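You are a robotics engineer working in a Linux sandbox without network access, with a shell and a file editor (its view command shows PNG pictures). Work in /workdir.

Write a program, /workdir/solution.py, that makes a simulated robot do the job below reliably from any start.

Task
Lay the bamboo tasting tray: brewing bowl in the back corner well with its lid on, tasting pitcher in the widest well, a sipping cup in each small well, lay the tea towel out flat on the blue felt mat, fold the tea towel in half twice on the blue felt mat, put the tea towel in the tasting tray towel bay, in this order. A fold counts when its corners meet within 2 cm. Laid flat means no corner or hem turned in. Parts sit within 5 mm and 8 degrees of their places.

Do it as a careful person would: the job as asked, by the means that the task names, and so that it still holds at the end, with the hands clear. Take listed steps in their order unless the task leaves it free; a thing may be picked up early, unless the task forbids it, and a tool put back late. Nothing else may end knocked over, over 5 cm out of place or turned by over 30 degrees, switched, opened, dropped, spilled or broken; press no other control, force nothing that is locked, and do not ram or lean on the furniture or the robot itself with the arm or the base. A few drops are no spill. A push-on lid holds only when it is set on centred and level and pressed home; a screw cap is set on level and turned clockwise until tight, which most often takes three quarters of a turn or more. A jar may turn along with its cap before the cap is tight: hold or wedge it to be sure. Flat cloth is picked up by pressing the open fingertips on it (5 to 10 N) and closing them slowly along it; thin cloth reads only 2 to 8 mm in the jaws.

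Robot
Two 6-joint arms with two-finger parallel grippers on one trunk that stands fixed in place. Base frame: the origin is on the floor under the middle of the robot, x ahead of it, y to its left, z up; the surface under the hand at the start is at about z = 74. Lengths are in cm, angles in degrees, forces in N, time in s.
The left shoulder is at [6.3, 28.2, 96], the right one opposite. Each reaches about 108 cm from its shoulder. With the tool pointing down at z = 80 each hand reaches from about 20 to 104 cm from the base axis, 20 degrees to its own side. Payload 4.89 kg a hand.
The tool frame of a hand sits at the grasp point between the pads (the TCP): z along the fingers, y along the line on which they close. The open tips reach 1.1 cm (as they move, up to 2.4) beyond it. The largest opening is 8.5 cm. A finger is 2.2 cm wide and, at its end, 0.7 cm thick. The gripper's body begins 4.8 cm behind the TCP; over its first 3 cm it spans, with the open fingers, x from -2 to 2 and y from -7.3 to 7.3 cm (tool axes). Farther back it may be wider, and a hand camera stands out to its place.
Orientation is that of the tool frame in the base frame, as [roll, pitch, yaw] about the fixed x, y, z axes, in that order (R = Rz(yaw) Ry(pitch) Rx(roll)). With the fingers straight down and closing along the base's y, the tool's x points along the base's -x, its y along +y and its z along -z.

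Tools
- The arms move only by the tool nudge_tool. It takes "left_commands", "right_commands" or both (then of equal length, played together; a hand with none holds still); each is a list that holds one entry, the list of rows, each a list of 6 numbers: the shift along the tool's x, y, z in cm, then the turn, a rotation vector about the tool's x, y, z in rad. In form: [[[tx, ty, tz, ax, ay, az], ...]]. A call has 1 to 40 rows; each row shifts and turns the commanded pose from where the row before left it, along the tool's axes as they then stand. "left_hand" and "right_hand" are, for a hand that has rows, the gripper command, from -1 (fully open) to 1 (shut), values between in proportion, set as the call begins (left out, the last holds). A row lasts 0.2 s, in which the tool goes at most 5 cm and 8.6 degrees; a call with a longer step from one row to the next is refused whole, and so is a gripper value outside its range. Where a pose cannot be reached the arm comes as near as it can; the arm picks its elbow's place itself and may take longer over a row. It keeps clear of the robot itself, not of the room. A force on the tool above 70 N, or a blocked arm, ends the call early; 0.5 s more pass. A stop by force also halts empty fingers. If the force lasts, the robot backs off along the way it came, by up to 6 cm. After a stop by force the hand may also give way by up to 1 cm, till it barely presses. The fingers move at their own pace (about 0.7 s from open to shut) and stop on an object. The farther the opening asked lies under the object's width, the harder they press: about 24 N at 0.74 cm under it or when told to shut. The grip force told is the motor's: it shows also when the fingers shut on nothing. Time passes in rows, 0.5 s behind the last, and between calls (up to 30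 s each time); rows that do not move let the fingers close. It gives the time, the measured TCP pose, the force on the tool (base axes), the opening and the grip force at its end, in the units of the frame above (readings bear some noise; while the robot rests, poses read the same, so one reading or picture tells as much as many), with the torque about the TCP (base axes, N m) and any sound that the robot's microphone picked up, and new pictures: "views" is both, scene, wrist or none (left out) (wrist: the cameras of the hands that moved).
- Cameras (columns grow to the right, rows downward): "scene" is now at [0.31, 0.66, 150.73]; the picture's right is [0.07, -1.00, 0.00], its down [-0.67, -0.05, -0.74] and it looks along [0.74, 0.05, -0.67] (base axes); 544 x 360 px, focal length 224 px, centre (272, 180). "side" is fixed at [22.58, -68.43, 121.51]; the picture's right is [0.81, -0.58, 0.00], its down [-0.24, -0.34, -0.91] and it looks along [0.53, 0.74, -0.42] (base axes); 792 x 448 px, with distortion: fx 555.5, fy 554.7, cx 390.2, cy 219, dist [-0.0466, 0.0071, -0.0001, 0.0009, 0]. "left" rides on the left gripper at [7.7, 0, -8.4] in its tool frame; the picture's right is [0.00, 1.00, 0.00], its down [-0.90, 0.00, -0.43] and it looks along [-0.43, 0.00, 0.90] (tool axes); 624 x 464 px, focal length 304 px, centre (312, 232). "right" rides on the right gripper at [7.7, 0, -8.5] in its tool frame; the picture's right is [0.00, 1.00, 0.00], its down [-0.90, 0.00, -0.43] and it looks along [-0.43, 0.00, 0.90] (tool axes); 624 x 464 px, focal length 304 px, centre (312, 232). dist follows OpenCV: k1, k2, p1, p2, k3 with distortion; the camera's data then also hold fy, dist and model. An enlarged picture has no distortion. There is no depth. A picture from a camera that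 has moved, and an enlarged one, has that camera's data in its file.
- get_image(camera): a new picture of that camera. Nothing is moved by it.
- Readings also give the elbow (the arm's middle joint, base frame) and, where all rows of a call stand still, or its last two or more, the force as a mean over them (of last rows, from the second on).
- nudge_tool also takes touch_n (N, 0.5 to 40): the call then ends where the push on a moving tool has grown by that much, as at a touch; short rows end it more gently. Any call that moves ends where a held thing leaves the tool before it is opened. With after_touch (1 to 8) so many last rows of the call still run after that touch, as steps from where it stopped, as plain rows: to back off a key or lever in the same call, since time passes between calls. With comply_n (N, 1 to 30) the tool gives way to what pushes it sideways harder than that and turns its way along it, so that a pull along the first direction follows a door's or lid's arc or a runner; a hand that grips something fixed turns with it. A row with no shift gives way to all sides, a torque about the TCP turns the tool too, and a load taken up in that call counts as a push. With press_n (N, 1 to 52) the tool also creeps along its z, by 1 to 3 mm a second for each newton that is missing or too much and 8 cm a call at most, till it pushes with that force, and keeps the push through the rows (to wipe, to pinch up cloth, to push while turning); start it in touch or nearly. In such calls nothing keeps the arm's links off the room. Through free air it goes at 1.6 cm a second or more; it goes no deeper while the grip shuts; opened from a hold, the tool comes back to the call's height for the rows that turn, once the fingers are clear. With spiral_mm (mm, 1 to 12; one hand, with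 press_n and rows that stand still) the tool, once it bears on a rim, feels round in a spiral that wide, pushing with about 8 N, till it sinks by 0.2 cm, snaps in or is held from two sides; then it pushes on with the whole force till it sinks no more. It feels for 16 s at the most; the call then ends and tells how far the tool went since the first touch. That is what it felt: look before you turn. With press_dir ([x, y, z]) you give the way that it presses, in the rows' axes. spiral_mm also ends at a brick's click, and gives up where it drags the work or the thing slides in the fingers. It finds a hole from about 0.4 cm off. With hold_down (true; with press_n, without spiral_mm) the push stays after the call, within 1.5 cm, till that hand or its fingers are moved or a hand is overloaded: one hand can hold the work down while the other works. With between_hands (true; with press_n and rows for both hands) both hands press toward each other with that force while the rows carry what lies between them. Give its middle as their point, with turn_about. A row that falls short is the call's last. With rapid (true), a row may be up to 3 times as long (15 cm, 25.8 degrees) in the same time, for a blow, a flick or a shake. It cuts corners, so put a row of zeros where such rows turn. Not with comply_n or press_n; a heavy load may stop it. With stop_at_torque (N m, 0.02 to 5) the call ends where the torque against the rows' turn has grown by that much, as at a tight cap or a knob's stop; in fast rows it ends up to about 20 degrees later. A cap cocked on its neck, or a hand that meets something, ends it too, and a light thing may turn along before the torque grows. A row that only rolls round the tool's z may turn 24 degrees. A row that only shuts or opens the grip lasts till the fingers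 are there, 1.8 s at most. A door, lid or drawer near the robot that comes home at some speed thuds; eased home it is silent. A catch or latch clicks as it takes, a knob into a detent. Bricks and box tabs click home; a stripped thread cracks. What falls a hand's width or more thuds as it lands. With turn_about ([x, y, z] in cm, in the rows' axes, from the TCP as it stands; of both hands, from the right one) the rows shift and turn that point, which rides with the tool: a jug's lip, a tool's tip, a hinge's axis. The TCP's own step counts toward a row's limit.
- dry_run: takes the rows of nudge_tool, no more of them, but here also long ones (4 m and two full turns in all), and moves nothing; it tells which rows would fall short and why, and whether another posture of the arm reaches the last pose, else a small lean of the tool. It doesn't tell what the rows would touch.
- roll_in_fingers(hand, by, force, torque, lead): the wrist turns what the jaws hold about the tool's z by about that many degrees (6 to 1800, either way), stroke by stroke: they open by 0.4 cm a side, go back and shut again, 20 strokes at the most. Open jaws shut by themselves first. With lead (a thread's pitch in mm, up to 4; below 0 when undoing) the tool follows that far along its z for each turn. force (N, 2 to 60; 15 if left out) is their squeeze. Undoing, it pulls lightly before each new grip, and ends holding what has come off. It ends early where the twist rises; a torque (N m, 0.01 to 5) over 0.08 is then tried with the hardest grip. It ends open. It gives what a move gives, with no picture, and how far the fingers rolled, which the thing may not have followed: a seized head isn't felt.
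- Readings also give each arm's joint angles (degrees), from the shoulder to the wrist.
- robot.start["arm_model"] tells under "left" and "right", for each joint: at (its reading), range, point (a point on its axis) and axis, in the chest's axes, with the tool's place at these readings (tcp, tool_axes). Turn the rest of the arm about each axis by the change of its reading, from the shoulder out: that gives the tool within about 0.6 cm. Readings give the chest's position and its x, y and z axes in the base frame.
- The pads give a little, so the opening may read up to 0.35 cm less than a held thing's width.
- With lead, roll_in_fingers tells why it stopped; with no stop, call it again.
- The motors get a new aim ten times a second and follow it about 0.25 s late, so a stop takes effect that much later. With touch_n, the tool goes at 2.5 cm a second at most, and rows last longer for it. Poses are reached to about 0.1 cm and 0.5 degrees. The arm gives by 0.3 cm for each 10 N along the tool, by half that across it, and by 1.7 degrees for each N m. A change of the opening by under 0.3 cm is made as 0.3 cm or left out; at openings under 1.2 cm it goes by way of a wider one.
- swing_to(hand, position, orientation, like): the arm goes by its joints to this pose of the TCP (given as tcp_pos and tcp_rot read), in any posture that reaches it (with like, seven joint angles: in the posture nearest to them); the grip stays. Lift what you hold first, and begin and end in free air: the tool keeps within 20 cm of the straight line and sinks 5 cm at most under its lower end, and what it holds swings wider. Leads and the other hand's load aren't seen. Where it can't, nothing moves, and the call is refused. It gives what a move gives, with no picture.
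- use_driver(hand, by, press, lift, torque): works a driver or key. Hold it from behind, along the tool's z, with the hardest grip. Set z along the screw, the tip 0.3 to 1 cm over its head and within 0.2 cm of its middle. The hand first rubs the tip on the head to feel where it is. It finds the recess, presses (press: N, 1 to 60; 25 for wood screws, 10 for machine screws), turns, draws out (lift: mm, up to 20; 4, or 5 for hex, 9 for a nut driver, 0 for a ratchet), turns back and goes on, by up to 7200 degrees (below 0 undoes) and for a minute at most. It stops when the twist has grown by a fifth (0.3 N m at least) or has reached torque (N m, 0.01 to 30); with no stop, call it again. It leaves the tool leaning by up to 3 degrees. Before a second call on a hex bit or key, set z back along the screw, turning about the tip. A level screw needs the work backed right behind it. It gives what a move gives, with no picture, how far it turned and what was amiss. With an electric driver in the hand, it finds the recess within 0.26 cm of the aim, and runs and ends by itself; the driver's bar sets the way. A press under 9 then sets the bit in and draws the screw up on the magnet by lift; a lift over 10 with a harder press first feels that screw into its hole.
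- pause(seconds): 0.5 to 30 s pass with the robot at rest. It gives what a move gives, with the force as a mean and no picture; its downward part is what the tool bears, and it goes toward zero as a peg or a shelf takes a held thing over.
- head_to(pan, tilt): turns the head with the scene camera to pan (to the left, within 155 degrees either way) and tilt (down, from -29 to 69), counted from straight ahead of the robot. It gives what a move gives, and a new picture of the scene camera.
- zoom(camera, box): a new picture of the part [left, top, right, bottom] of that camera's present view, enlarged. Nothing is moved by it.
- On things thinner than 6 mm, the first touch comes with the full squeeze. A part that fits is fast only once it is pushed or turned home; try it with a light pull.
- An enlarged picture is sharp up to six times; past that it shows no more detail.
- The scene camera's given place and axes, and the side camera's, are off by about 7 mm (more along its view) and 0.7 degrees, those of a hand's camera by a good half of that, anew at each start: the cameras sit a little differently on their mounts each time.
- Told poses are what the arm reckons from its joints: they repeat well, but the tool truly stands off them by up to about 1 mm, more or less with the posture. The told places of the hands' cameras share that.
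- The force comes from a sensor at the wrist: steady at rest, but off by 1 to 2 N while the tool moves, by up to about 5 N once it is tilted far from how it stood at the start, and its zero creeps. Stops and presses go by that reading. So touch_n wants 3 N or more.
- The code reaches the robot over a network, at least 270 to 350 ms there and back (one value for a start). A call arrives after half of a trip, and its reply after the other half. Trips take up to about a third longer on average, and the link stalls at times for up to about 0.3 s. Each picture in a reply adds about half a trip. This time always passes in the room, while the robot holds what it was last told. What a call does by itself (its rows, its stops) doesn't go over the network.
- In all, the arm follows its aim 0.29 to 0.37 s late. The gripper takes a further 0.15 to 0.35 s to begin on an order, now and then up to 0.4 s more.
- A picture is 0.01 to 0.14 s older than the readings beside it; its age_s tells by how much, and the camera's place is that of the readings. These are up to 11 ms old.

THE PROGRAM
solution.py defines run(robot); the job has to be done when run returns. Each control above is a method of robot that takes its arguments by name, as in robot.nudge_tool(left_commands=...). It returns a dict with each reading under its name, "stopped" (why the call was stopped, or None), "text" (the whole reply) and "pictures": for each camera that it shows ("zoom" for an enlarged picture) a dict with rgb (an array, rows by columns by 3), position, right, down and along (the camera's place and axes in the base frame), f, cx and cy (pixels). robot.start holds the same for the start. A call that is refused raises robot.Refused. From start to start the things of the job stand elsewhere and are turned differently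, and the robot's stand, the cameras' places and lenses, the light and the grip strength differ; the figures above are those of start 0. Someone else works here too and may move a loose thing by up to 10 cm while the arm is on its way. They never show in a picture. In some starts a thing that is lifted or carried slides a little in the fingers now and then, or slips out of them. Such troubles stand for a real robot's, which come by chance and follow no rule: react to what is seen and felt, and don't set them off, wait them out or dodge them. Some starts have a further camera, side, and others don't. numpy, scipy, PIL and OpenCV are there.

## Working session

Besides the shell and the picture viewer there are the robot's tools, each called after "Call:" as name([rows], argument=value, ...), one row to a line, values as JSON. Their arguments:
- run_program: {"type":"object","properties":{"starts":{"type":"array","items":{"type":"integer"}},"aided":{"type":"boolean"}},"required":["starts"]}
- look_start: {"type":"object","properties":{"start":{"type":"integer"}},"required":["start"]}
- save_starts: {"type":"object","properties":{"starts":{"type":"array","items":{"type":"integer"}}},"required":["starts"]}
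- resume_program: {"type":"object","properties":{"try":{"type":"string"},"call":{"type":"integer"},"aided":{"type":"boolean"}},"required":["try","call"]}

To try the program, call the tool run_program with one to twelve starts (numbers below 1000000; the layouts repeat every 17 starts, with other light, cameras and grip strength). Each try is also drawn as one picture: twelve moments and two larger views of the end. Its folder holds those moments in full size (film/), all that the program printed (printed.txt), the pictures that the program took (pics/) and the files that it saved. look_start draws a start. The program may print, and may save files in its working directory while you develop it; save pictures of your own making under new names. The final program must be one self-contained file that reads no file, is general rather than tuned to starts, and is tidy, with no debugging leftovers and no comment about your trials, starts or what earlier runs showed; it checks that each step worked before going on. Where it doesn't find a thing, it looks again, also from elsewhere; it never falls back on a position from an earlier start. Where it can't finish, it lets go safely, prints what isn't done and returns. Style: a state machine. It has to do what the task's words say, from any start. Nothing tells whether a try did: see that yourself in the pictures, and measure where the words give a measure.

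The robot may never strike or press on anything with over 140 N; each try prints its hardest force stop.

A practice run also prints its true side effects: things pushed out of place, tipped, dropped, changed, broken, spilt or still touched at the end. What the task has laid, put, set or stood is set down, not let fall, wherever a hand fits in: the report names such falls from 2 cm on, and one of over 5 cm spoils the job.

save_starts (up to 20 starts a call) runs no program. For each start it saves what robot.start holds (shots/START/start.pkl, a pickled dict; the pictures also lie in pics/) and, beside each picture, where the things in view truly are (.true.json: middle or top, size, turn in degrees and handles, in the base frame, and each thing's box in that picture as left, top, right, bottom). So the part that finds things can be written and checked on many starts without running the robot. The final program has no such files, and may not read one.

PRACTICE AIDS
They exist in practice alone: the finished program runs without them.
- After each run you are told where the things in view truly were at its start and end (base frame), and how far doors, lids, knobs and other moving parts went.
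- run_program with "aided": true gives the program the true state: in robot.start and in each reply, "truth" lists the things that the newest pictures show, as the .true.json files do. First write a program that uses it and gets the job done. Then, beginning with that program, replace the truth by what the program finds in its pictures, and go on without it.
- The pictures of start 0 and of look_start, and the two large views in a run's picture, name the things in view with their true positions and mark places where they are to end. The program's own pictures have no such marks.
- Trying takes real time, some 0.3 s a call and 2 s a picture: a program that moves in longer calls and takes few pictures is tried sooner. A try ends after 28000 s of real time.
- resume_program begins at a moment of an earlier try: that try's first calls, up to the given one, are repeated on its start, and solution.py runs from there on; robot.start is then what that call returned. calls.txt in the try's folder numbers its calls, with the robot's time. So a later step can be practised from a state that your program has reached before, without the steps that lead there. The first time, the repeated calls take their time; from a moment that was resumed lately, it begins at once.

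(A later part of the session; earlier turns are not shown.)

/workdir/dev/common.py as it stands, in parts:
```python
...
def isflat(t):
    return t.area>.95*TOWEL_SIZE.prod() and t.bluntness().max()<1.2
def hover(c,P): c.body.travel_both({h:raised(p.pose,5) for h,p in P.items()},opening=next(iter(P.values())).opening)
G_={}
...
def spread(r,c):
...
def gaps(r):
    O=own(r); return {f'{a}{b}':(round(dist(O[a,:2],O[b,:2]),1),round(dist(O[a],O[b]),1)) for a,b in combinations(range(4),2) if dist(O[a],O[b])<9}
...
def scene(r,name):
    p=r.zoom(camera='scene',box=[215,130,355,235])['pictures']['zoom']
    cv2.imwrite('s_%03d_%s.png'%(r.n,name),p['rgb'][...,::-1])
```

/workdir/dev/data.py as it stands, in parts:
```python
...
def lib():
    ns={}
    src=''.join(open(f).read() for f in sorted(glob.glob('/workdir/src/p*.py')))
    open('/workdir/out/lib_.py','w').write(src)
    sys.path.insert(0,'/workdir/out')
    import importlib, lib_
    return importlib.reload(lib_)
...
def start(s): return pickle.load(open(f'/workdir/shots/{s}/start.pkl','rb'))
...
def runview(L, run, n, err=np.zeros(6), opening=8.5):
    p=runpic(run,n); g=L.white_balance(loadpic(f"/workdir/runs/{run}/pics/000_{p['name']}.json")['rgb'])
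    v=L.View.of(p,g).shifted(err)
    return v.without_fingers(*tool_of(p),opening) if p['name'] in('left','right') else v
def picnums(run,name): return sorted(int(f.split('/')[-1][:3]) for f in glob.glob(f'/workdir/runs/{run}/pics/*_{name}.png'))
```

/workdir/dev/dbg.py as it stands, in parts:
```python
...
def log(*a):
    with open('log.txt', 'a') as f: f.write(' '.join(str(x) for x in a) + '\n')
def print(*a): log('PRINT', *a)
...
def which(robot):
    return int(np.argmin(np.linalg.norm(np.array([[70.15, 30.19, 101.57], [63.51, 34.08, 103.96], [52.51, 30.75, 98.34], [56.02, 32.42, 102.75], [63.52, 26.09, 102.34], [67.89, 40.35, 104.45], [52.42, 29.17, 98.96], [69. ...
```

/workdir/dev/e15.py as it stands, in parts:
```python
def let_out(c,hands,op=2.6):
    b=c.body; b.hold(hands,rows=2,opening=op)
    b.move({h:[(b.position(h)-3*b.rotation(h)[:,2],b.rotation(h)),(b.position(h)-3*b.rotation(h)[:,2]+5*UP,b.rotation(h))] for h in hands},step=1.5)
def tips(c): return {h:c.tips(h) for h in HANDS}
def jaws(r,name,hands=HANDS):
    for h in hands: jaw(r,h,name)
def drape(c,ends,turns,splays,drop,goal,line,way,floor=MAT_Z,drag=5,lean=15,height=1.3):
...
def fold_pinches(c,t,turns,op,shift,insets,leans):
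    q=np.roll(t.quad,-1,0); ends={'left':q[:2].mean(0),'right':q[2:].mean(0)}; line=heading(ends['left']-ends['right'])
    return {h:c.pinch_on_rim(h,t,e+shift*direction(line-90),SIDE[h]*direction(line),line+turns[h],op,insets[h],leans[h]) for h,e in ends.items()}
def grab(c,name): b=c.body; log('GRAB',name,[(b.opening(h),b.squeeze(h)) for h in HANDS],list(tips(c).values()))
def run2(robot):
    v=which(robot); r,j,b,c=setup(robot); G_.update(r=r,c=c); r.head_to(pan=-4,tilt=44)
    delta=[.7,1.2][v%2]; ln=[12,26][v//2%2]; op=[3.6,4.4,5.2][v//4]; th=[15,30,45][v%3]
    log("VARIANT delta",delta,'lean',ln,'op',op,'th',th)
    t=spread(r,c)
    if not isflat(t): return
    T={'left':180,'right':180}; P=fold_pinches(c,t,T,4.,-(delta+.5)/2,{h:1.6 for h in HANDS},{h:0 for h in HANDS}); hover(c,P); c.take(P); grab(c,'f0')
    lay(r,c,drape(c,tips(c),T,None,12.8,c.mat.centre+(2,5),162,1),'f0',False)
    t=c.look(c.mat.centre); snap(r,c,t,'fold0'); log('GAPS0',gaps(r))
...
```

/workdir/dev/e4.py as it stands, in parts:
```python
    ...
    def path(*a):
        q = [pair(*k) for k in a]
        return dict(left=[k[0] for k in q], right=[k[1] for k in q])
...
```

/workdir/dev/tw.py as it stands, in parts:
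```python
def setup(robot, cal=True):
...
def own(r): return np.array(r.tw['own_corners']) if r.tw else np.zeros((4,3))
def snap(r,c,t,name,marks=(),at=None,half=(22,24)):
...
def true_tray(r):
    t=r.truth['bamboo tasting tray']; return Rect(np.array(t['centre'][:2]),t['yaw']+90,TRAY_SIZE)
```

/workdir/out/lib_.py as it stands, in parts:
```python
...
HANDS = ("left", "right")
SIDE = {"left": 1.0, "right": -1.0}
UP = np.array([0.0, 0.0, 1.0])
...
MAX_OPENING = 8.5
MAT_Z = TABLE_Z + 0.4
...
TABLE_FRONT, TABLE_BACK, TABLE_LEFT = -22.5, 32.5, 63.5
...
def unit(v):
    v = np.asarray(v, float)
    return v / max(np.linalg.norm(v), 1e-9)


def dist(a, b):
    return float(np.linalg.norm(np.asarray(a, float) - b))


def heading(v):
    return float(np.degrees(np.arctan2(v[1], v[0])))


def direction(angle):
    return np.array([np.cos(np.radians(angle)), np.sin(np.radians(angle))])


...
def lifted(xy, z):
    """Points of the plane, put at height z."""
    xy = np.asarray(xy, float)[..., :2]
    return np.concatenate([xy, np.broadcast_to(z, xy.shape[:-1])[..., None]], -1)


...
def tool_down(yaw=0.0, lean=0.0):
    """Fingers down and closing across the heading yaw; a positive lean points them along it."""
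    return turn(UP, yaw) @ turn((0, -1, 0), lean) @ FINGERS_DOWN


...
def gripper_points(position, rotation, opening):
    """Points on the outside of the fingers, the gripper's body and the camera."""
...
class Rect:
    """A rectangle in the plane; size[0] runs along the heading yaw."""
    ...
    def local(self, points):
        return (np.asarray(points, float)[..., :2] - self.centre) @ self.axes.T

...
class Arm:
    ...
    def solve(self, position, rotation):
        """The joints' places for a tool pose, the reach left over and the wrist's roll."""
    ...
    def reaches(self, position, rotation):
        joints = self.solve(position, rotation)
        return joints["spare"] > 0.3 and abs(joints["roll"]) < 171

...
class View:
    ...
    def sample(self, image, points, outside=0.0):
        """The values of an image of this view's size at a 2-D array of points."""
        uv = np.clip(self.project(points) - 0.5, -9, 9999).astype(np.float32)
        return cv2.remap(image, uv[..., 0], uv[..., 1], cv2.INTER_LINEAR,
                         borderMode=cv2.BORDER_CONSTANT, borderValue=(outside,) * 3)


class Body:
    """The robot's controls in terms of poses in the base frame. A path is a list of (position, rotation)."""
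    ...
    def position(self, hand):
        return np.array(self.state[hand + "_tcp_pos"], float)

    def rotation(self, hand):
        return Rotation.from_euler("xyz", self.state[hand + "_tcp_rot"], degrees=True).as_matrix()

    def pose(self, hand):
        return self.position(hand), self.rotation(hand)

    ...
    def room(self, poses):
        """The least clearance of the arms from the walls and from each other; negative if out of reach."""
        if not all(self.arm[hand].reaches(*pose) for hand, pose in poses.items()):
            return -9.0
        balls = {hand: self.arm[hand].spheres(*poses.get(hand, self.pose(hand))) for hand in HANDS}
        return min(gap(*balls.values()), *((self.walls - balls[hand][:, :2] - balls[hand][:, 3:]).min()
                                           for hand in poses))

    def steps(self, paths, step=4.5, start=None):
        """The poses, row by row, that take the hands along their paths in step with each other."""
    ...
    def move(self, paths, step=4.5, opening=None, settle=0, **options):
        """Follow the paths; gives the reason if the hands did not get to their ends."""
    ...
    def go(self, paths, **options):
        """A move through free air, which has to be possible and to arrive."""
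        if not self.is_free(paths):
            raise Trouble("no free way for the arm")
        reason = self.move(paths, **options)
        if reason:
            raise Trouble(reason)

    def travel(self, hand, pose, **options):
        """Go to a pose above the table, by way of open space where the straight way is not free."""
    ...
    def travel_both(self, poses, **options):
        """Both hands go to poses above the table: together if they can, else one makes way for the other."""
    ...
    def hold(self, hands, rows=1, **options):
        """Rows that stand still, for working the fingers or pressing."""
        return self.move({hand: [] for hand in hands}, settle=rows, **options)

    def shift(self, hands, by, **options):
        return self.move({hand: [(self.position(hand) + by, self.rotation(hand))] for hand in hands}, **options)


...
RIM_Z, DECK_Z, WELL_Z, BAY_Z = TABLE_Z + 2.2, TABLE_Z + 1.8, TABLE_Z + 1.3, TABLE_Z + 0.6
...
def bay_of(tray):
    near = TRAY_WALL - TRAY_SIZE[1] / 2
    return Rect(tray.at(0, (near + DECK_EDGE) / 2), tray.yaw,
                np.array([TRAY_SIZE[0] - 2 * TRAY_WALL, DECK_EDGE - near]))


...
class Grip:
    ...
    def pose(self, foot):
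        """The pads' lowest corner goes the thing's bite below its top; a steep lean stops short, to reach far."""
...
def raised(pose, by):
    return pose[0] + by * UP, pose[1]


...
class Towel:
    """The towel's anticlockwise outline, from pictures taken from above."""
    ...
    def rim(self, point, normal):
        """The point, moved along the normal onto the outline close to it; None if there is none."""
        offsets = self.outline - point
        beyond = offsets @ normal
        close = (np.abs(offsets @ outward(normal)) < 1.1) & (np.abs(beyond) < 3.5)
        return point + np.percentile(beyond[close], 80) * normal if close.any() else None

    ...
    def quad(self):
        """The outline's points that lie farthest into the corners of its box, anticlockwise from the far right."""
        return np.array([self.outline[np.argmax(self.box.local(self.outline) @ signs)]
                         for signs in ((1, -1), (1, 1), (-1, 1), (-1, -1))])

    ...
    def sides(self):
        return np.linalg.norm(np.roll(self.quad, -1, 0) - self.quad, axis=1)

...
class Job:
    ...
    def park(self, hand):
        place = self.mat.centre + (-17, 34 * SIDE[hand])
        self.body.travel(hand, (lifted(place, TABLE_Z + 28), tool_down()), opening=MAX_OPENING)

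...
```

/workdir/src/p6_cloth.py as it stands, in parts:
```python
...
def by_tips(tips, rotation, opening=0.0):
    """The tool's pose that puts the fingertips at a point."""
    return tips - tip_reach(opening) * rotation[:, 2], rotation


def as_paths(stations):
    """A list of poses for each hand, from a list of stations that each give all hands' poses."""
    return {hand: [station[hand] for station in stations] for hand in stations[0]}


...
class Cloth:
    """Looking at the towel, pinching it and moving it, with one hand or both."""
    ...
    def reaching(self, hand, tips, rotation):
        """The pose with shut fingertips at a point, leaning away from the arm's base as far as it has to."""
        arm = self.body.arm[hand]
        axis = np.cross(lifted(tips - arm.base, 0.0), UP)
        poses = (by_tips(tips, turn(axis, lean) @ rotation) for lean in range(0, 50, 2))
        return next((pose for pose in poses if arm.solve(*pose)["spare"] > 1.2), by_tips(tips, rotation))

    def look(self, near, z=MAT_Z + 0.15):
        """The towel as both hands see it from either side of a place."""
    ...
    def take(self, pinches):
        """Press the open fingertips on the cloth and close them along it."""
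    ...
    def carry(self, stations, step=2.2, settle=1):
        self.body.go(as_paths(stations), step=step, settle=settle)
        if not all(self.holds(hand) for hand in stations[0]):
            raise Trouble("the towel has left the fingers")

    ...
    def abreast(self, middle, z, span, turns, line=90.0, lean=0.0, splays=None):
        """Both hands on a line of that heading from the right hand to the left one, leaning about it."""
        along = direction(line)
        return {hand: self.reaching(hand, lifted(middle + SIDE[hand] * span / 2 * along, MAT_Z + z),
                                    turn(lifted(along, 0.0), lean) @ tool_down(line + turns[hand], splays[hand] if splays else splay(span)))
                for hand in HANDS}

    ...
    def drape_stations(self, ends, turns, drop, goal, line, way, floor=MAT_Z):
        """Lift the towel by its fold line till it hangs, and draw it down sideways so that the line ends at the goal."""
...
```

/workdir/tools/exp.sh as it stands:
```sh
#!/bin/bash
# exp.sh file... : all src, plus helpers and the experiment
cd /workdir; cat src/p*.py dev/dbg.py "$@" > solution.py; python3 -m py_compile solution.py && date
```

View /workdir/out/m.png

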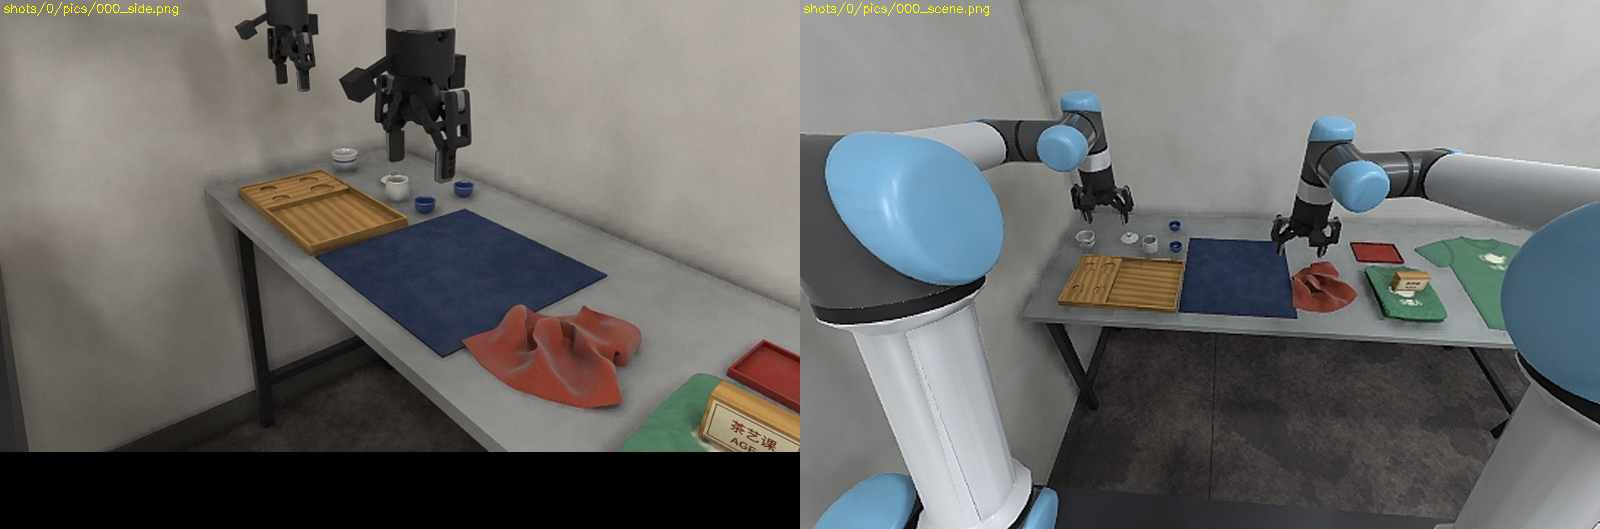

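```bash
cd /workdir; cat > out/t4.py <<'E'
import sys,re; sys.path.insert(0,'/workdir/dev')
from data import *
L=lib(); np.set_printoptions(precision=2,suppress=True,linewidth=200)
for s in (0,3,5):
    run=f'023_start{s}'; cal=eval([l for l in open(f'/workdir/runs/{run}/log.txt') if l.startswith('CAL')][0][4:])
    for h in L.HANDS:
      for n in picnums(run,h)[1:9]:
        v=runview(L,run,n,np.array(cal[h]))
        xs=np.arange(54,62,.05); ys=np.arange(-20,10,1.); P=np.stack(np.meshgrid(xs,ys),-1)
        g=v.sample(v.rgb.mean(-1),L.lifted(P,74.)); ok=v.sample(v.clear,L.lifted(P,74.)).min(1)>.99
        if ok.sum()>5 and v.position[0]>62:
            e=xs[np.argmax(np.gradient(g[ok],axis=1),1)]; print(s,h,n,v.position,ok.sum(),np.percentile(e,[20,50,80]))
E
python3 out/t4.py | head -24
cat > out/t5.py <<'E'
import sys; sys.path.insert(0,'/workdir/dev')
from data import *
L=lib(); np.set_printoptions(precision=1,suppress=True,linewidth=200)
class R: pass
r=R(); r.start=start(0); b=L.Body(r); mat=L.Rect(np.array([81,-5.5]),0.,np.array([36.,35.])); b.walls=mat.centre+(L.TABLE_BACK,L.TABLE_LEFT)+L.WALL_GAP; c=L.Cloth(b,mat)
def chk(name,l,rr,turns,drop,goal,line,way,floor=74.4):
    L.FOLD_LEAN=15
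    S=c.drape_stations({'left':np.array([*l,74.4]),'right':np.array([*rr,74.4])},turns,drop,np.array(goal),line,way,floor)
    print(name,goal,line,way,'room %.1f'%min(b.room(p) for p in b.steps(L.as_paths(S),start=S[0])),np.array([b.room(s) for s in S]),[round(np.degrees(np.arccos(-p[1][2,2]))) for p in S[-1].values()])
for T in ({'left':180,'right':180},{'left':180,'right':0},{'left':0,'right':0},{'left':0,'right':180}):
  print(T)
  for line,goal,way in ((180,(78,2),1),(180,(78,-10),-1),(0,(78,2),-1),(0,(78,-10),1),(180,(69,2),1),(180,(69,-8),-1)):
    chk('f1',(79.5,6.5),(81,-18),T,12.8,goal,line,way)
T={'left':180,'right':0}
for y in (-5,0,29):
  for sp in (10,20):
    print(y,sp,[(x,z,ln,round(b.room(c.abreast(np.array([x,y]),z,11,T,90,ln,{h:sp for h in L.HANDS})),1)) for x,z,ln in ((53,0,-75),(57.5,0,-75),(57.5,0,-60),(60,28,-10),(90,8,0),(67,2,-55))])
S=c.abreast(np.array([57.5,-5]),0,11,T,90,-70,{h:15 for h in L.HANDS})
for h in L.HANDS: print(h,b.arm[h].solve(*S[h]))
E
python3 out/t5.py
```

```text
0 left 19 [ 76.28  -9.85 111.  ] 23 [58.42 58.45 58.5 ]
0 left 27 [79.2   2.62 99.69] 21 [58.4 58.4 58.4]
0 left 29 [ 76.28   4.96 111.07] 28 [58.4  58.4  58.45]
0 left 32 [ 72.46 -11.46 109.21] 6 [58.4  58.42 58.45]
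0 left 60 [ 78.19  13.06 111.38] 21 [58.35 58.45 58.45]
0 left 81 [ 78.14  12.86 111.33] 21 [58.4  58.45 58.5 ]
0 right 4 [ 74.56  -0.19 112.14] 25 [58.45 58.5  58.55]
0 right 12 [ 79.01 -13.32 100.9 ] 22 [58.5  58.55 58.55]
0 right 15 [ 75.82 -15.96 112.05] 29 [58.5  58.5  58.55]
0 right 61 [ 78.91 -24.51 112.41] 20 [58.49 58.5  58.55]
3 left 19 [ 75.52 -10.37 112.23] 25 [58.45 58.5  58.55]
3 left 27 [ 79.8    2.99 100.96] 21 [58.45 58.5  58.5 ]
3 left 29 [ 76.81   5.55 112.25] 28 [58.45 58.5  58.53]
3 left 32 [ 72.85 -10.58 110.32] 6 [58.5 58.5 58.5]
3 left 57 [ 78.8   13.82 112.54] 20 [58.45 58.5  58.5 ]
3 left 78 [ 78.81  13.65 112.53] 20 [58.45 58.5  58.55]
3 right 4 [ 73.82  -0.78 110.69] 24 [58.4  58.42 58.45]
3 right 12 [ 79.07 -13.53  99.45] 15 [58.4  58.4  58.45]
3 right 15 [ 76.2  -15.77 110.79] 30 [58.35 58.4  58.4 ]
3 right 33 [ 75.89 -50.54 111.13] 16 [58.35 58.4  58.45]
3 right 58 [ 79.52 -24.04 111.06] 22 [58.35 58.4  58.4 ]
5 left 19 [ 76.11  -9.58 111.09] 23 [58.6  58.65 58.65]
5 left 27 [80.07  2.3  99.66] 12 [58.65 58.65 58.69]
5 left 29 [ 76.97   4.57 111.15] 27 [58.6  58.6  58.65]
{'left': 180, 'right': 180}
f1 (78, 2) 180 1 room 1.4 [9.  9.  9.  9.  6.5 4.1 4.3 1.4 1.6] [15, 16]
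f1 (78, -10) 180 -1 room 2.0 [9.  9.  9.  9.  7.8 2.2 2.1 4.2 4.1] [15, 15]
f1 (78, 2) 0 -1 room 2.8 [9.  9.  9.  8.6 6.8 3.5 2.9 4.1 4.5] [15, 15]
f1 (78, -10) 0 1 room -9.0 [ 9.   9.   9.   9.  -9.   3.   2.6  1.5  2. ] [24, 15]
f1 (69, 2) 180 1 room 4.2 [9.  9.  9.  9.  6.6 4.2 4.4 5.8 6.1] [15, 15]
f1 (69, -8) 180 -1 room 4.2 [9.  9.  9.  9.  9.  4.6 5.7 4.5 4.2] [15, 15]
{'left': 180, 'right': 0}
f1 (78, 2) 180 1 room -9.0 [15.6 15.6 14.6 10.5  6.5 -9.   4.3  1.4  1.6] [15, 16]
f1 (78, -10) 180 -1 room -9.0 [15.6 15.6 15.1 12.1  7.8  2.2  2.1  4.2 -9. ] [15, 15]
f1 (78, 2) 0 -1 room 2.8 [15.6 15.6 15.6 14.4 10.3  4.1  2.9  4.1  4.5] [15, 15]
f1 (78, -10) 0 1 room 1.5 [15.6 15.6 15.6 12.5  7.5  3.   2.6  1.5  2. ] [24, 15]
f1 (69, 2) 180 1 room 4.2 [15.6 15.6 14.6 10.5  6.6  4.2  4.4  5.8  6.1] [15, 15]
f1 (69, -8) 180 -1 room 4.2 [15.6 15.6 15.2 12.4  9.   4.6  5.7  4.5  4.2] [15, 15]
{'left': 0, 'right': 0}
f1 (78, 2) 180 1 room -9.0 [ 9.   9.   9.   9.  -9.  -9.   4.3  1.4  1.6] [15, 16]
f1 (78, -10) 180 -1 room -9.0 [ 9.   9.   9.   9.  -9.   2.2  2.1  4.2 -9. ] [15, 15]
f1 (78, 2) 0 -1 room 2.8 [9.  9.  9.  8.7 7.6 4.1 2.9 4.1 4.5] [15, 15]
f1 (78, -10) 0 1 room 1.5 [9.  9.  9.  9.  7.5 3.  2.6 1.5 2. ] [24, 15]
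f1 (69, 2) 180 1 room 4.2 [9.  9.  9.  9.  6.6 4.2 4.4 5.8 6.1] [15, 15]
f1 (69, -8) 180 -1 room -9.0 [ 9.   9.   9.   9.  -9.   4.6  5.7  4.5  4.2] [15, 15]
{'left': 0, 'right': 180}
f1 (78, 2) 180 1 room -9.0 [ 2.2  2.2  2.2  2.2 -9.   2.2  2.2  0.3  0.1] [15, 16]
f1 (78, -10) 180 -1 room -9.0 [ 2.2  2.2  2.2  2.2 -9.   0.2  0.4  2.2  2.2] [15, 15]
f1 (78, 2) 0 -1 room 0.3 [2.2 2.2 2.2 2.  1.2 1.  0.3 1.9 2.2] [15, 15]
f1 (78, -10) 0 1 room -9.0 [ 2.2  2.2  2.2  2.2 -9.   1.5  1.2 -0.   0.2] [24, 15]
f1 (69, 2) 180 1 room 1.9 [2.2 2.2 2.2 2.2 2.2 2.2 2.2 2.2 2.2] [15, 15]
f1 (69, -8) 180 -1 room -9.0 [ 2.2  2.2  2.2  2.2 -9.   1.3  2.2  2.2  2.2] [15, 15]
-5 10 [(53, 0, -75, 6.3), (57.5, 0, -75, 7.0), (57.5, 0, -60, 7.0), (60, 28, -10, 7.0), (90, 8, 0, 7.5), (67, 2, -55, 7.0)]
-5 20 [(53, 0, -75, 11.5), (57.5, 0, -75, 11.5), (57.5, 0, -60, 11.5), (60, 28, -10, 11.5), (90, 8, 0, 11.5), (67, 2, -55, 11.5)]
0 10 [(53, 0, -75, 3.2), (57.5, 0, -75, 6.7), (57.5, 0, -60, 7.0), (60, 28, -10, 7.0), (90, 8, 0, 7.0), (67, 2, -55, 7.0)]
0 20 [(53, 0, -75, 9.6), (57.5, 0, -75, 11.5), (57.5, 0, -60, 11.5), (60, 28, -10, 11.5), (90, 8, 0, 11.5), (67, 2, -55, 11.5)]
29 10 [(53, 0, -75, np.float64(-9.4)), (57.5, 0, -75, np.float64(-5.2)), (57.5, 0, -60, np.float64(-2.4)), (60, 28, -10, np.float64(3.5)), (90, 8, 0, np.float64(2.4)), (67, 2, -55, np.float64(3.0))]
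29 20 [(53, 0, -75, np.float64(-15.2)), (57.5, 0, -75, np.float64(-10.5)), (57.5, 0, -60, np.float64(-7.1)), (60, 28, -10, np.float64(0.2)), (90, 8, 0, np.float64(-1.5)), (67, 2, -55, np.float64(-0.3))]
left {'wrist': array([33.4,  7.4, 83.2]), 'knuckle': array([30.5,  9.3, 73.8]), 'end': array([38. , 20.4, 73.8]), 'outward': array([ 0.6,  0.8, -0. ]), 'elbow': array([ 38.3,  20.2, 113. ]), 'spare': np.float64(37.15335608616744), 'roll': np.float64(78.46545231778843)}
right {'wrist': array([ 33.4, -17.4,  83.2]), 'knuckle': array([ 30.3, -18.5,  73.7]), 'end': array([ 35. , -31.1,  73.7]), 'outward': array([ 0.4, -0.9, -0. ]), 'elbow': array([ 42.8, -28.1, 112. ]), 'spare': np.float64(43.55955987579206), 'roll': np.float64(-83.06497929064281)}
```

```bash
cd /workdir; python3 - <<'E'
s=open('dev/e15.py').read()
open('dev/fold1.py','w').write(s[:s.index('def run2')])
E
cat > dev/e16.py <<'E'
TT={'left':180,'right':0}; SP={'left':10,'right':14}
def both(c,points,z,lean):
    l,rr=points['left'],points['right']
    return c.abreast((l+rr)/2,z,dist(l,rr),TT,heading(l-rr),lean,SP)
def near_end(t,depth):
    """near corners"""
    o=t.outline; x0=o[:,0].min(); o=o[o[:,0]<x0+depth]
    return {h:o[np.argmax(-o[:,0]+SIDE[h]*o[:,1])] for h in HANDS}
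def clamp(r,c,t,lean,name):
    b=c.body; edge=c.mat.centre[0]+TABLE_FRONT; K=near_end(t,8)
    pts={h:np.array([edge-.7,K[h][1]-SIDE[h]*2.0]) for h in HANDS}
    log('CLAMP',K,pts)
    back=lambda d:{h:p-(d,0) for h,p in pts.items()}
    b.travel_both(both(c,back(6),14,lean/2),opening=7.)
    b.go(as_paths([both(c,back(6),0,lean)]),step=3.); 
    log('IN',b.move(as_paths([both(c,pts,-.3,lean)]),step=1.,touch_n=6)); jaws(r,name+'open')
    b.hold(HANDS,rows=3,opening=0.); grab(c,name); jaws(r,name+'shut')
    return K,pts
def slide_out(c):
    b=c.body; b.hold(HANDS,rows=2,opening=2.)
    b.move({h:[(b.position(h)+d,b.rotation(h)) for d in ((-3.2,0,.3),(-5,0,3),(-5,0,9))] for h in HANDS},step=1.)
def push(r,c,t,by,hand='right'):
    b=c.body; far=t.quad[:2].mean(0); o=t.outline; x=np.percentile(o[np.abs(np.abs(o[:,1]-far[1])-4.5)<1,0],85)
    other='left' if hand=='right' else 'right'; G_['j'].park(other)
    P=lambda x,z: by_tips(np.array([x,far[1],MAT_Z+z]),tool_down(0,0),MAX_OPENING) if b.arm[hand].reaches(np.array([x,far[1],MAT_Z+z+1]),tool_down()) else None
    def P(x,z):
        p,rot=c.reaching(hand,np.array([x,far[1],MAT_Z+z]),tool_down()); pose=by_tips(np.array([x,far[1],MAT_Z]),rot,MAX_OPENING)
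        return raised(pose,MAT_Z+z-gripper_points(*pose,MAX_OPENING)[:,2].min())
    b.travel(hand,P(x+2.6,6),opening=MAX_OPENING); log('DOWN',b.move({hand:[P(x+2.6,-.3)]},step=.5,touch_n=3)); 
    z=gripper_points(*b.pose(hand),MAX_OPENING)[:,2].min()-MAT_Z; log('Z',z); z=max(z,0)+.05
    b.move({hand:[P(x+2.6-s*(1.5+by),z) for s in (.25,.5,.75,1)]},step=.8); b.move({hand:[P(x+2.1-by,z+1),P(x+2.1-by,8)]},step=2)
def run2(robot):
    v=which(robot); r,j,b,c=setup(robot); G_.update(r=r,c=c,j=j); r.head_to(pan=-4,tilt=48)
    mode=['keep','press','push'][v%3]; over=[3.2,4.0][v//3%2]; lean=[-60,-75][v//6]
    log("VARIANT",mode,over,lean); edge=c.mat.centre[0]+TABLE_FRONT
    t=spread(r,c)
    if not isflat(t): return
    T={'left':180,'right':180}; P=fold_pinches(c,t,T,4.,0.,{h:1.6 for h in HANDS},{h:0 for h in HANDS}); hover(c,P); c.take(P); grab(c,'f0')
    S=drape(c,tips(c),T,None,12.8,c.mat.centre+(-2.5,7.5),180,1)
    c.carry(S[:6],step=2.2); c.carry(S[6:],step=1.2); r.get_image(camera='left'); log('LAID',own(r).tolist(),gaps(r))
    if mode=='keep':
        b.shift(HANDS,np.array([edge-over+1.6-c.tips('left')[0],0,0]),step=1.)
    let_out(c,HANDS)
    t=c.look(c.mat.centre); snap(r,c,t,'fold0',half=(28,22)); log('GAPS0',gaps(r))
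    by=t.quad[2:,0].mean()-(edge-over)
    if mode=='press':
        u=unit(t.quad[1]-t.quad[2]); pt=t.quad[2]+(by+5)*u; pt=t.rim(pt,np.array([0.,1.]))-(0,1.0)
        j.park('right'); pose=by_tips(lifted(pt,MAT_Z+.4),tool_down(-90),MAX_OPENING)
        b.travel('left',raised(pose,5),opening=MAX_OPENING); b.move({'left':[pose]},step=.5,touch_n=3); b.hold(['left'],rows=3,press_n=4)
        b.shift(['left'],np.array([-by,0,0]),step=.6,press_n=4); b.shift(['left'],8*UP,step=2.)
    if mode=='push': push(r,c,t,by)
    if mode!='keep' : t=c.look(c.mat.centre-(10,0)); snap(r,c,t,'edge',half=(28,22)); log('GAPS0b',gaps(r))
    length=(t.sides[1]+t.sides[3])/2
    K,pts=clamp(r,c,t,lean,'f1'); off={h:pts[h]-K[h] for h in HANDS}; free=length-np.mean([o[0] for o in off.values()]); half=free-length/2
    at=lambda x,z,ln: both(c,{h:np.array([x,pts[h][1]]) for h in HANDS},z,ln)
    c.carry([at(edge-.5,3,lean),at(edge+4,15,-35),at(edge+6,free+2.5,0),at(edge+3.5,free+1.5,0)],step=2.); scene(r,'f1hang'); log('HANG',own(r).tolist())
    c.carry([at(edge+7,free-3,0),at(edge+26,11,8),at(edge+29.5,10,8),at(edge+23,half-.5,-5)],step=1.5); scene(r,'f1mid')
    c.views=[b.look(h) for h in HANDS]; t=Towel(c.views,np.array([edge+15,pts['left'][1]-5])); B=near_end(t,6); snap(r,c,t,'mid',list(B.values()),half=(28,22)); log('MID',B,off,gaps(r))
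    G={h:B[h]+off[h] for h in HANDS}; mid=(G['left']+G['right'])/2; span=dist(pts['left'],pts['right']); line=heading(G['left']-G['right'])
    A=lambda back,z,ln: c.abreast(mid+back*direction(line-90),z,span,TT,line,ln,SP)
    c.carry([A(half*.45,half*.72,-25),A(1.6,4.2,-45),A(.1,2.,-55)],step=1.2); scene(r,'f1laid'); slide_out(c)
    t=c.look(c.mat.centre-(5,0)); snap(r,c,t,'fold1',half=(28,22)); log('GAPS1',gaps(r))
    push(r,c,t,t.quad[2:,0].mean()-(edge-over))
    t=c.look(c.mat.centre-(15,0)); snap(r,c,t,'edge2',half=(28,22)); log('GAPS1b',gaps(r))
    K,pts=clamp(r,c,t,lean,'bay'); free=(t.sides[1]+t.sides[3])/2-over+.7; span=dist(pts['left'],pts['right'])
    bay=bay_of(true_tray(r)); A=lambda x,z,ln: c.abreast(bay.at(x,-1),z,span,TT,bay.yaw+90,ln,{'left':4,'right':20})
    c.carry([at(edge-.5,3,lean),at(edge+4,free+5,-15),A(7,free+5,-10)],step=2.); scene(r,'bayhang'); log('HANG',own(r).tolist())
    c.carry([A(6.5,free+.7,-10),A(3,free-2.5,-20),A(-2.5,4.5,-45),A(-4.3,2.6,-50)],step=1.2); slide_out(c)
    t=c.look(bay.centre,BAY_Z+.5); snap(r,c,t,'bay',at=bay.centre,half=(28,22)); log('GAPS2',gaps(r),bay.local(own(r)).round(1).tolist())
E
sed -i 's/box=\[215,130,355,235\]/box=[200,100,380,235]/' dev/common.py
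tools/exp.sh dev/tw.py dev/common.py dev/fold1.py dev/e16.py
```

```text
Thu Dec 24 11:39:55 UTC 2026
```

Call:
run_program(starts=[0,1,2,3,4,5,6,7,8], aided=true)

```text
start 0: the program ran to its end; ended at 226 s after 102 calls; force stops 0; side effects: none; picture: runs/024_start0/film.png
truly, at the start (base frame, cm): bamboo tasting tray middle [73.7, 30.3, 75.1], turned -91.0 degrees; brewing bowl middle [91.9, 48.8, 76.4], turned -7.0 degrees; tasting pitcher middle [90.9, 25.2, 76.4], turned -3.0 degrees; sipping cup middle [91.5, 16.2, 75.4], turned 2.0 degrees; sipping cup middle [104.1, 18.1, 75.4], turned -13.0 degrees; brewing bowl lid middle [96.8, 34.3, 75.3], turned 4.0 degrees; tea towel middle [77.4, -31.9, 75.4], its own corners [[80.0, -33.5, 74.1], [85.5, -37.3, 74.1], [72.6, -39.1, 74.1], [66.9, -22.2, 74.7]], 37% lying open; blue felt mat top [81.0, -5.5, 74.4], turned -90.0 degrees; tasting tray towel bay top [73.6, 23.5, 74.6], turned -91.0 degrees; bamboo size sign middle [74.0, -56.0, 80.9], turned -85.0 degrees
truly, at the end (base frame, cm): bamboo tasting tray middle [73.7, 30.3, 75.1], turned -91.0 degrees; brewing bowl middle [91.9, 48.8, 76.4], turned -7.0 degrees; tasting pitcher middle [90.9, 25.2, 76.4], turned -3.0 degrees; sipping cup middle [91.5, 16.2, 75.4], turned 2.0 degrees; sipping cup middle [104.1, 18.1, 75.4], turned -13.0 degrees; brewing bowl lid middle [96.8, 34.3, 75.3], turned 4.0 degrees; tea towel middle [64.3, 1.7, 75.6], its own corners [[63.5, -0.5, 77.0], [62.6, 10.7, 77.0], [59.2, -12.3, 74.1], [57.7, -6.1, 74.0]], 31% lying open; blue felt mat top [81.0, -5.5, 74.4], turned -90.0 degrees; tasting tray towel bay top [73.6, 23.5, 74.6], turned -91.0 degrees

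start 1: the program ran to its end; ended at 180 s after 81 calls; force stops 0; side effects: none; picture: runs/024_start1/film.png
truly, at the start (base frame, cm): bamboo tasting tray middle [72.2, 36.6, 75.1], turned -86.0 degrees; brewing bowl middle [93.8, 48.5, 76.4], turned 17.0 degrees; tasting pitcher middle [94.2, 27.5, 76.4], turned -7.0 degrees; sipping cup middle [89.0, 16.7, 75.4], turned 9.0 degrees; sipping cup middle [104.8, 15.4, 75.4], turned -21.0 degrees; brewing bowl lid middle [96.0, 35.7, 75.3], turned 3.0 degrees; tea towel middle [77.4, -31.9, 75.4], its own corners [[80.0, -33.5, 74.1], [85.5, -37.3, 74.1], [72.6, -39.1, 74.1], [66.9, -22.2, 74.7]], 37% lying open; blue felt mat top [81.0, -5.5, 74.4], turned -90.0 degrees; tasting tray towel bay top [72.7, 29.8, 74.6], turned -86.0 degrees; bamboo size sign middle [74.0, -56.0, 80.9], turned -85.0 degrees; folded green t-shirt middle [74.3, -55.7, 77.1], turned -89.0 degrees; folded green t-shirt middle [75.4, -56.4, 75.0], turned -91.0 degrees
truly, at the end (base frame, cm): bamboo tasting tray middle [72.2, 36.6, 75.1], turned -86.0 degrees; brewing bowl middle [93.8, 48.5, 76.4], turned 17.0 degrees; tasting pitcher middle [94.2, 27.5, 76.4], turned -7.0 degrees; sipping cup middle [89.0, 16.7, 75.4], turned 9.0 degrees; sipping cup middle [104.8, 15.4, 75.4], turned -21.0 degrees; brewing bowl lid middle [96.0, 35.7, 75.3], turned 3.0 degrees; tea towel middle [72.2, -3.2, 74.6], its own corners [[59.5, -10.6, 74.1], [86.9, -8.5, 74.5], [86.3, -8.4, 74.7], [59.2, -10.7, 74.3]], 49% lying open; blue felt mat top [81.0, -5.5, 74.4], turned -90.0 degrees; tasting tray towel bay top [72.7, 29.8, 74.6], turned -86.0 degrees

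start 2: the program ran to its end; ended at 172 s after 78 calls; force stops 0; side effects: none; picture: runs/024_start2/film.png
truly, at the start (base frame, cm): bamboo tasting tray middle [74.0, 32.7, 75.1], turned -86.0 degrees; brewing bowl middle [93.2, 45.3, 76.4], turned 11.0 degrees; tasting pitcher middle [94.6, 27.7, 76.4], turned -10.0 degrees; sipping cup middle [90.8, 19.5, 75.4], turned -14.0 degrees; sipping cup middle [101.0, 17.4, 75.4], turned 21.0 degrees; brewing bowl lid middle [96.8, 35.9, 75.3], turned 2.0 degrees; tea towel middle [77.4, -31.9, 75.4], its own corners [[80.0, -33.5, 74.1], [85.5, -37.3, 74.1], [72.6, -39.1, 74.1], [66.9, -22.2, 74.7]], 37% lying open; blue felt mat top [81.0, -5.5, 74.4], turned -90.0 degrees; tasting tray towel bay top [74.4, 25.9, 74.6], turned -86.0 degrees
truly, at the end (base frame, cm): bamboo tasting tray middle [74.0, 32.7, 75.1], turned -86.0 degrees; brewing bowl middle [93.2, 45.3, 76.4], turned 11.0 degrees; tasting pitcher middle [94.6, 27.7, 76.4], turned -10.0 degrees; sipping cup middle [90.8, 19.5, 75.4], turned -14.0 degrees; sipping cup middle [101.0, 17.4, 75.4], turned 21.0 degrees; brewing bowl lid middle [96.8, 35.9, 75.3], turned 2.0 degrees; tea towel middle [77.0, -4.3, 75.1], its own corners [[63.9, -9.3, 74.5], [84.9, -10.1, 74.5], [85.3, -10.4, 74.6], [65.9, -12.6, 74.5]], 42% lying open; blue felt mat top [81.0, -5.5, 74.4], turned -90.0 degrees; tasting tray towel bay top [74.4, 25.9, 74.6], turned -86.0 degrees

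start 3: the program ran to its end; ended at 147 s after 69 calls; force stops 0; side effects: tt towel is still touched; picture: runs/024_start3/film.png
truly, at the start (base frame, cm): bamboo tasting tray middle [72.8, 36.4, 75.1], turned -96.0 degrees; brewing bowl middle [94.2, 49.5, 76.4], turned -22.0 degrees; tasting pitcher middle [92.6, 27.2, 76.4], turned -4.0 degrees; sipping cup middle [91.0, 15.9, 75.4], turned 3.0 degrees; sipping cup middle [103.6, 7.7, 75.4], turned -34.0 degrees; brewing bowl lid middle [95.3, 38.0, 75.3], turned -14.0 degrees; tea towel middle [77.4, -31.9, 75.4], its own corners [[80.0, -33.5, 74.1], [85.5, -37.3, 74.1], [72.6, -39.1, 74.1], [66.9, -22.2, 74.7]], 37% lying open; blue felt mat top [81.0, -5.5, 74.4], turned -90.0 degrees; tasting tray towel bay top [72.1, 29.6, 74.6], turned -96.0 degrees; bamboo size sign middle [74.0, -56.0, 80.9], turned -85.0 degrees; folded green t-shirt middle [74.3, -55.7, 77.1], turned -89.0 degrees; folded green t-shirt middle [75.4, -56.4, 75.0], turned -91.0 degrees
truly, at the end (base frame, cm): bamboo tasting tray middle [72.8, 36.4, 75.1], turned -96.0 degrees; brewing bowl middle [94.2, 49.5, 76.4], turned -22.0 degrees; tasting pitcher middle [92.6, 27.2, 76.4], turned -4.0 degrees; sipping cup middle [91.0, 15.9, 75.4], turned 3.0 degrees; sipping cup middle [103.6, 7.7, 75.4], turned -34.0 degrees; brewing bowl lid middle [95.3, 38.0, 75.3], turned -14.0 degrees; tea towel middle [65.2, -7.1, 84.1], its own corners [[56.0, -9.4, 76.3], [78.8, -10.8, 74.5], [57.4, -6.5, 77.3], [61.1, -10.6, 98.0]], 17% lying open; blue felt mat top [81.0, -5.5, 74.4], turned -90.0 degrees; tasting tray towel bay top [72.1, 29.6, 74.6], turned -96.0 degrees

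start 4: the program ran to its end; ended at 178 s after 81 calls; force stops 0; side effects: tt towel is still touched; picture: runs/024_start4/film.png
truly, at the start (base frame, cm): bamboo tasting tray middle [71.6, 35.5, 75.1], turned -88.0 degrees; brewing bowl middle [101.4, 36.8, 76.4], turned -3.0 degrees; tasting pitcher middle [87.8, 26.3, 76.4], turned 12.0 degrees; sipping cup middle [91.0, 16.3, 75.4], turned 5.0 degrees; sipping cup middle [96.4, 24.9, 75.4], turned -22.0 degrees; brewing bowl lid middle [91.4, 40.0, 75.3], turned 3.0 degrees; tea towel middle [77.4, -31.9, 75.4], its own corners [[80.0, -33.5, 74.1], [85.5, -37.3, 74.1], [72.6, -39.1, 74.1], [66.9, -22.2, 74.7]], 37% lying open; blue felt mat top [81.0, -5.5, 74.4], turned -90.0 degrees; tasting tray towel bay top [71.8, 28.7, 74.6], turned -88.0 degrees; bamboo size sign middle [74.0, -56.0, 80.9], turned -85.0 degrees; folded green t-shirt middle [74.3, -55.7, 77.1], turned -89.0 degrees; folded green t-shirt middle [75.4, -56.4, 75.0], turned -91.0 degrees
truly, at the end (base frame, cm): bamboo tasting tray middle [71.6, 35.5, 75.1], turned -88.0 degrees; brewing bowl middle [101.4, 36.8, 76.4], turned -3.0 degrees; tasting pitcher middle [87.8, 26.3, 76.4], turned 12.0 degrees; sipping cup middle [91.0, 16.3, 75.4], turned 5.0 degrees; sipping cup middle [96.4, 24.9, 75.4], turned -22.0 degrees; brewing bowl lid middle [91.4, 40.0, 75.3], turned 3.0 degrees; tea towel middle [63.5, -0.8, 85.7], its own corners [[53.9, -3.0, 91.9], [71.1, -2.6, 74.5], [71.3, -2.6, 74.7], [54.7, -3.3, 91.5]], 16% lying open; blue felt mat top [81.0, -5.5, 74.4], turned -90.0 degrees; tasting tray towel bay top [71.8, 28.7, 74.6], turned -88.0 degrees

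start 5: the program ran to its end; ended at 172 s after 76 calls; force stops 0; side effects: none; picture: runs/024_start5/film.png
truly, at the start (base frame, cm): bamboo tasting tray middle [73.3, 36.4, 75.1], turned -94.0 degrees; brewing bowl middle [97.3, 47.7, 76.4], turned 16.0 degrees; tasting pitcher middle [94.0, 28.0, 76.4], turned 0.0 degrees; sipping cup middle [91.6, 17.1, 75.4], turned 4.0 degrees; sipping cup middle [100.4, 19.0, 75.4], turned 5.0 degrees; brewing bowl lid middle [97.5, 35.9, 75.3], turned 3.0 degrees; tea towel middle [77.4, -31.9, 75.4], its own corners [[80.0, -33.5, 74.1], [85.5, -37.3, 74.1], [72.6, -39.1, 74.1], [66.9, -22.2, 74.7]], 37% lying open; blue felt mat top [81.0, -5.5, 74.4], turned -90.0 degrees; tasting tray towel bay top [72.8, 29.6, 74.6], turned -94.0 degrees
truly, at the end (base frame, cm): bamboo tasting tray middle [73.3, 36.4, 75.1], turned -94.0 degrees; brewing bowl middle [97.3, 47.7, 76.4], turned 16.0 degrees; tasting pitcher middle [94.0, 28.0, 76.4], turned 0.0 degrees; sipping cup middle [91.6, 17.1, 75.4], turned 4.0 degrees; sipping cup middle [100.4, 19.0, 75.4], turned 5.0 degrees; brewing bowl lid middle [97.5, 35.9, 75.3], turned 3.0 degrees; tea towel middle [76.8, -4.2, 75.1], its own corners [[64.8, -11.2, 74.5], [84.3, -9.7, 74.5], [84.8, -10.3, 74.9], [65.5, -11.2, 74.6]], 38% lying open; blue felt mat top [81.0, -5.5, 74.4], turned -90.0 degrees; tasting tray towel bay top [72.8, 29.6, 74.6], turned -94.0 degrees

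start 6: the program ran to its end; ended at 203 s after 94 calls; force stops 0; side effects: none; picture: runs/024_start6/film.png
truly, at the start (base frame, cm): bamboo tasting tray middle [72.8, 34.3, 75.1], turned -91.0 degrees; brewing bowl middle [97.0, 44.5, 76.4], turned -24.0 degrees; tasting pitcher middle [93.6, 26.7, 76.4], turned 4.0 degrees; sipping cup middle [89.1, 18.6, 75.4], turned -23.0 degrees; sipping cup middle [103.5, 18.4, 75.4], turned -5.0 degrees; brewing bowl lid middle [95.8, 35.2, 75.3], turned 4.0 degrees; tea towel middle [77.4, -31.9, 75.4], its own corners [[80.0, -33.5, 74.1], [85.5, -37.3, 74.1], [72.6, -39.1, 74.1], [66.9, -22.2, 74.7]], 37% lying open; blue felt mat top [81.0, -5.5, 74.4], turned -90.0 degrees; tasting tray towel bay top [72.6, 27.5, 74.6], turned -91.0 degrees; bamboo size sign middle [74.0, -56.0, 80.9], turned -85.0 degrees; folded green t-shirt middle [74.3, -55.7, 77.1], turned -89.0 degrees
truly, at the end (base frame, cm): bamboo tasting tray middle [72.8, 34.3, 75.1], turned -91.0 degrees; brewing bowl middle [97.0, 44.5, 76.4], turned -24.0 degrees; tasting pitcher middle [93.6, 26.7, 76.4], turned 4.0 degrees; sipping cup middle [89.1, 18.6, 75.4], turned -23.0 degrees; sipping cup middle [103.5, 18.4, 75.4], turned -5.0 degrees; brewing bowl lid middle [95.8, 35.2, 75.3], turned 4.0 degrees; tea towel middle [65.7, -3.1, 74.8], its own corners [[59.3, -9.2, 74.1], [59.7, -9.0, 74.1], [60.1, -9.3, 74.1], [57.3, -8.7, 75.0]], 27% lying open; blue felt mat top [81.0, -5.5, 74.4], turned -90.0 degrees; tasting tray towel bay top [72.6, 27.5, 74.6], turned -91.0 degrees

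start 7: the program ran to its end; ended at 180 s after 83 calls; force stops 0; side effects: none; picture: runs/024_start7/film.png
truly, at the start (base frame, cm): bamboo tasting tray middle [74.0, 35.4, 75.1], turned -88.0 degrees; brewing bowl middle [92.3, 44.0, 76.4], turned 4.0 degrees; tasting pitcher middle [91.5, 27.5, 76.4], turned -6.0 degrees; sipping cup middle [90.3, 15.4, 75.4], turned -2.0 degrees; sipping cup middle [104.9, 16.1, 75.4], turned 22.0 degrees; brewing bowl lid middle [94.0, 35.7, 75.3], turned -6.0 degrees; tea towel middle [77.4, -31.9, 75.4], its own corners [[80.0, -33.5, 74.1], [85.5, -37.3, 74.1], [72.6, -39.1, 74.1], [66.9, -22.2, 74.7]], 37% lying open; blue felt mat top [81.0, -5.5, 74.4], turned -90.0 degrees; tasting tray towel bay top [74.2, 28.6, 74.6], turned -88.0 degrees
truly, at the end (base frame, cm): bamboo tasting tray middle [74.0, 35.4, 75.1], turned -88.0 degrees; brewing bowl middle [92.3, 44.0, 76.4], turned 4.0 degrees; tasting pitcher middle [91.5, 27.5, 76.4], turned -6.0 degrees; sipping cup middle [90.3, 15.4, 75.4], turned -2.0 degrees; sipping cup middle [104.9, 16.1, 75.4], turned 22.0 degrees; brewing bowl lid middle [94.0, 35.7, 75.3], turned -6.0 degrees; tea towel middle [71.3, -4.1, 74.9], its own corners [[64.9, -12.7, 74.9], [84.2, -9.2, 74.5], [84.2, -9.7, 74.7], [65.2, -12.6, 75.0]], 42% lying open; blue felt mat top [81.0, -5.5, 74.4], turned -90.0 degrees; tasting tray towel bay top [74.2, 28.6, 74.6], turned -88.0 degrees

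start 8: the program ran to its end; ended at 149 s after 71 calls; force stops 0; side effects: none; picture: runs/024_start8/film.png
truly, at the start (base frame, cm): bamboo tasting tray middle [74.0, 32.0, 75.1], turned -90.0 degrees; brewing bowl middle [96.0, 47.1, 76.4], turned -3.0 degrees; tasting pitcher middle [91.9, 27.1, 76.4], turned -2.0 degrees; sipping cup middle [91.3, 14.8, 75.4], turned -3.0 degrees; sipping cup middle [100.4, 12.9, 75.4], turned 26.0 degrees; brewing bowl lid middle [92.5, 35.7, 75.3], turned 27.0 degrees; tea towel middle [77.4, -31.9, 75.4], its own corners [[80.0, -33.5, 74.1], [85.5, -37.3, 74.1], [72.6, -39.1, 74.1], [66.9, -22.2, 74.7]], 37% lying open; blue felt mat top [81.0, -5.5, 74.4], turned -90.0 degrees; tasting tray towel bay top [74.0, 25.2, 74.6], turned -90.0 degrees; bamboo size sign middle [74.0, -56.0, 80.9], turned -85.0 degrees; folded green t-shirt middle [74.3, -55.7, 77.1], turned -89.0 degrees; folded green t-shirt middle [75.4, -56.4, 75.0], turned -91.0 degrees
truly, at the end (base frame, cm): bamboo tasting tray middle [74.0, 32.0, 75.1], turned -90.0 degrees; brewing bowl middle [96.0, 47.1, 76.4], turned -3.0 degrees; tasting pitcher middle [91.9, 27.1, 76.4], turned -2.0 degrees; sipping cup middle [91.3, 14.8, 75.4], turned -3.0 degrees; sipping cup middle [100.4, 12.9, 75.4], turned 26.0 degrees; brewing bowl lid middle [92.5, 35.7, 75.3], turned 27.0 degrees; tea towel middle [76.9, -3.5, 75.0], its own corners [[63.4, -8.8, 74.5], [83.5, -9.3, 76.1], [82.4, -10.7, 76.8], [64.8, -10.0, 74.7]], 42% lying open; blue felt mat top [81.0, -5.5, 74.4], turned -90.0 degrees; tasting tray towel bay top [74.0, 25.2, 74.6], turned -90.0 degrees
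```

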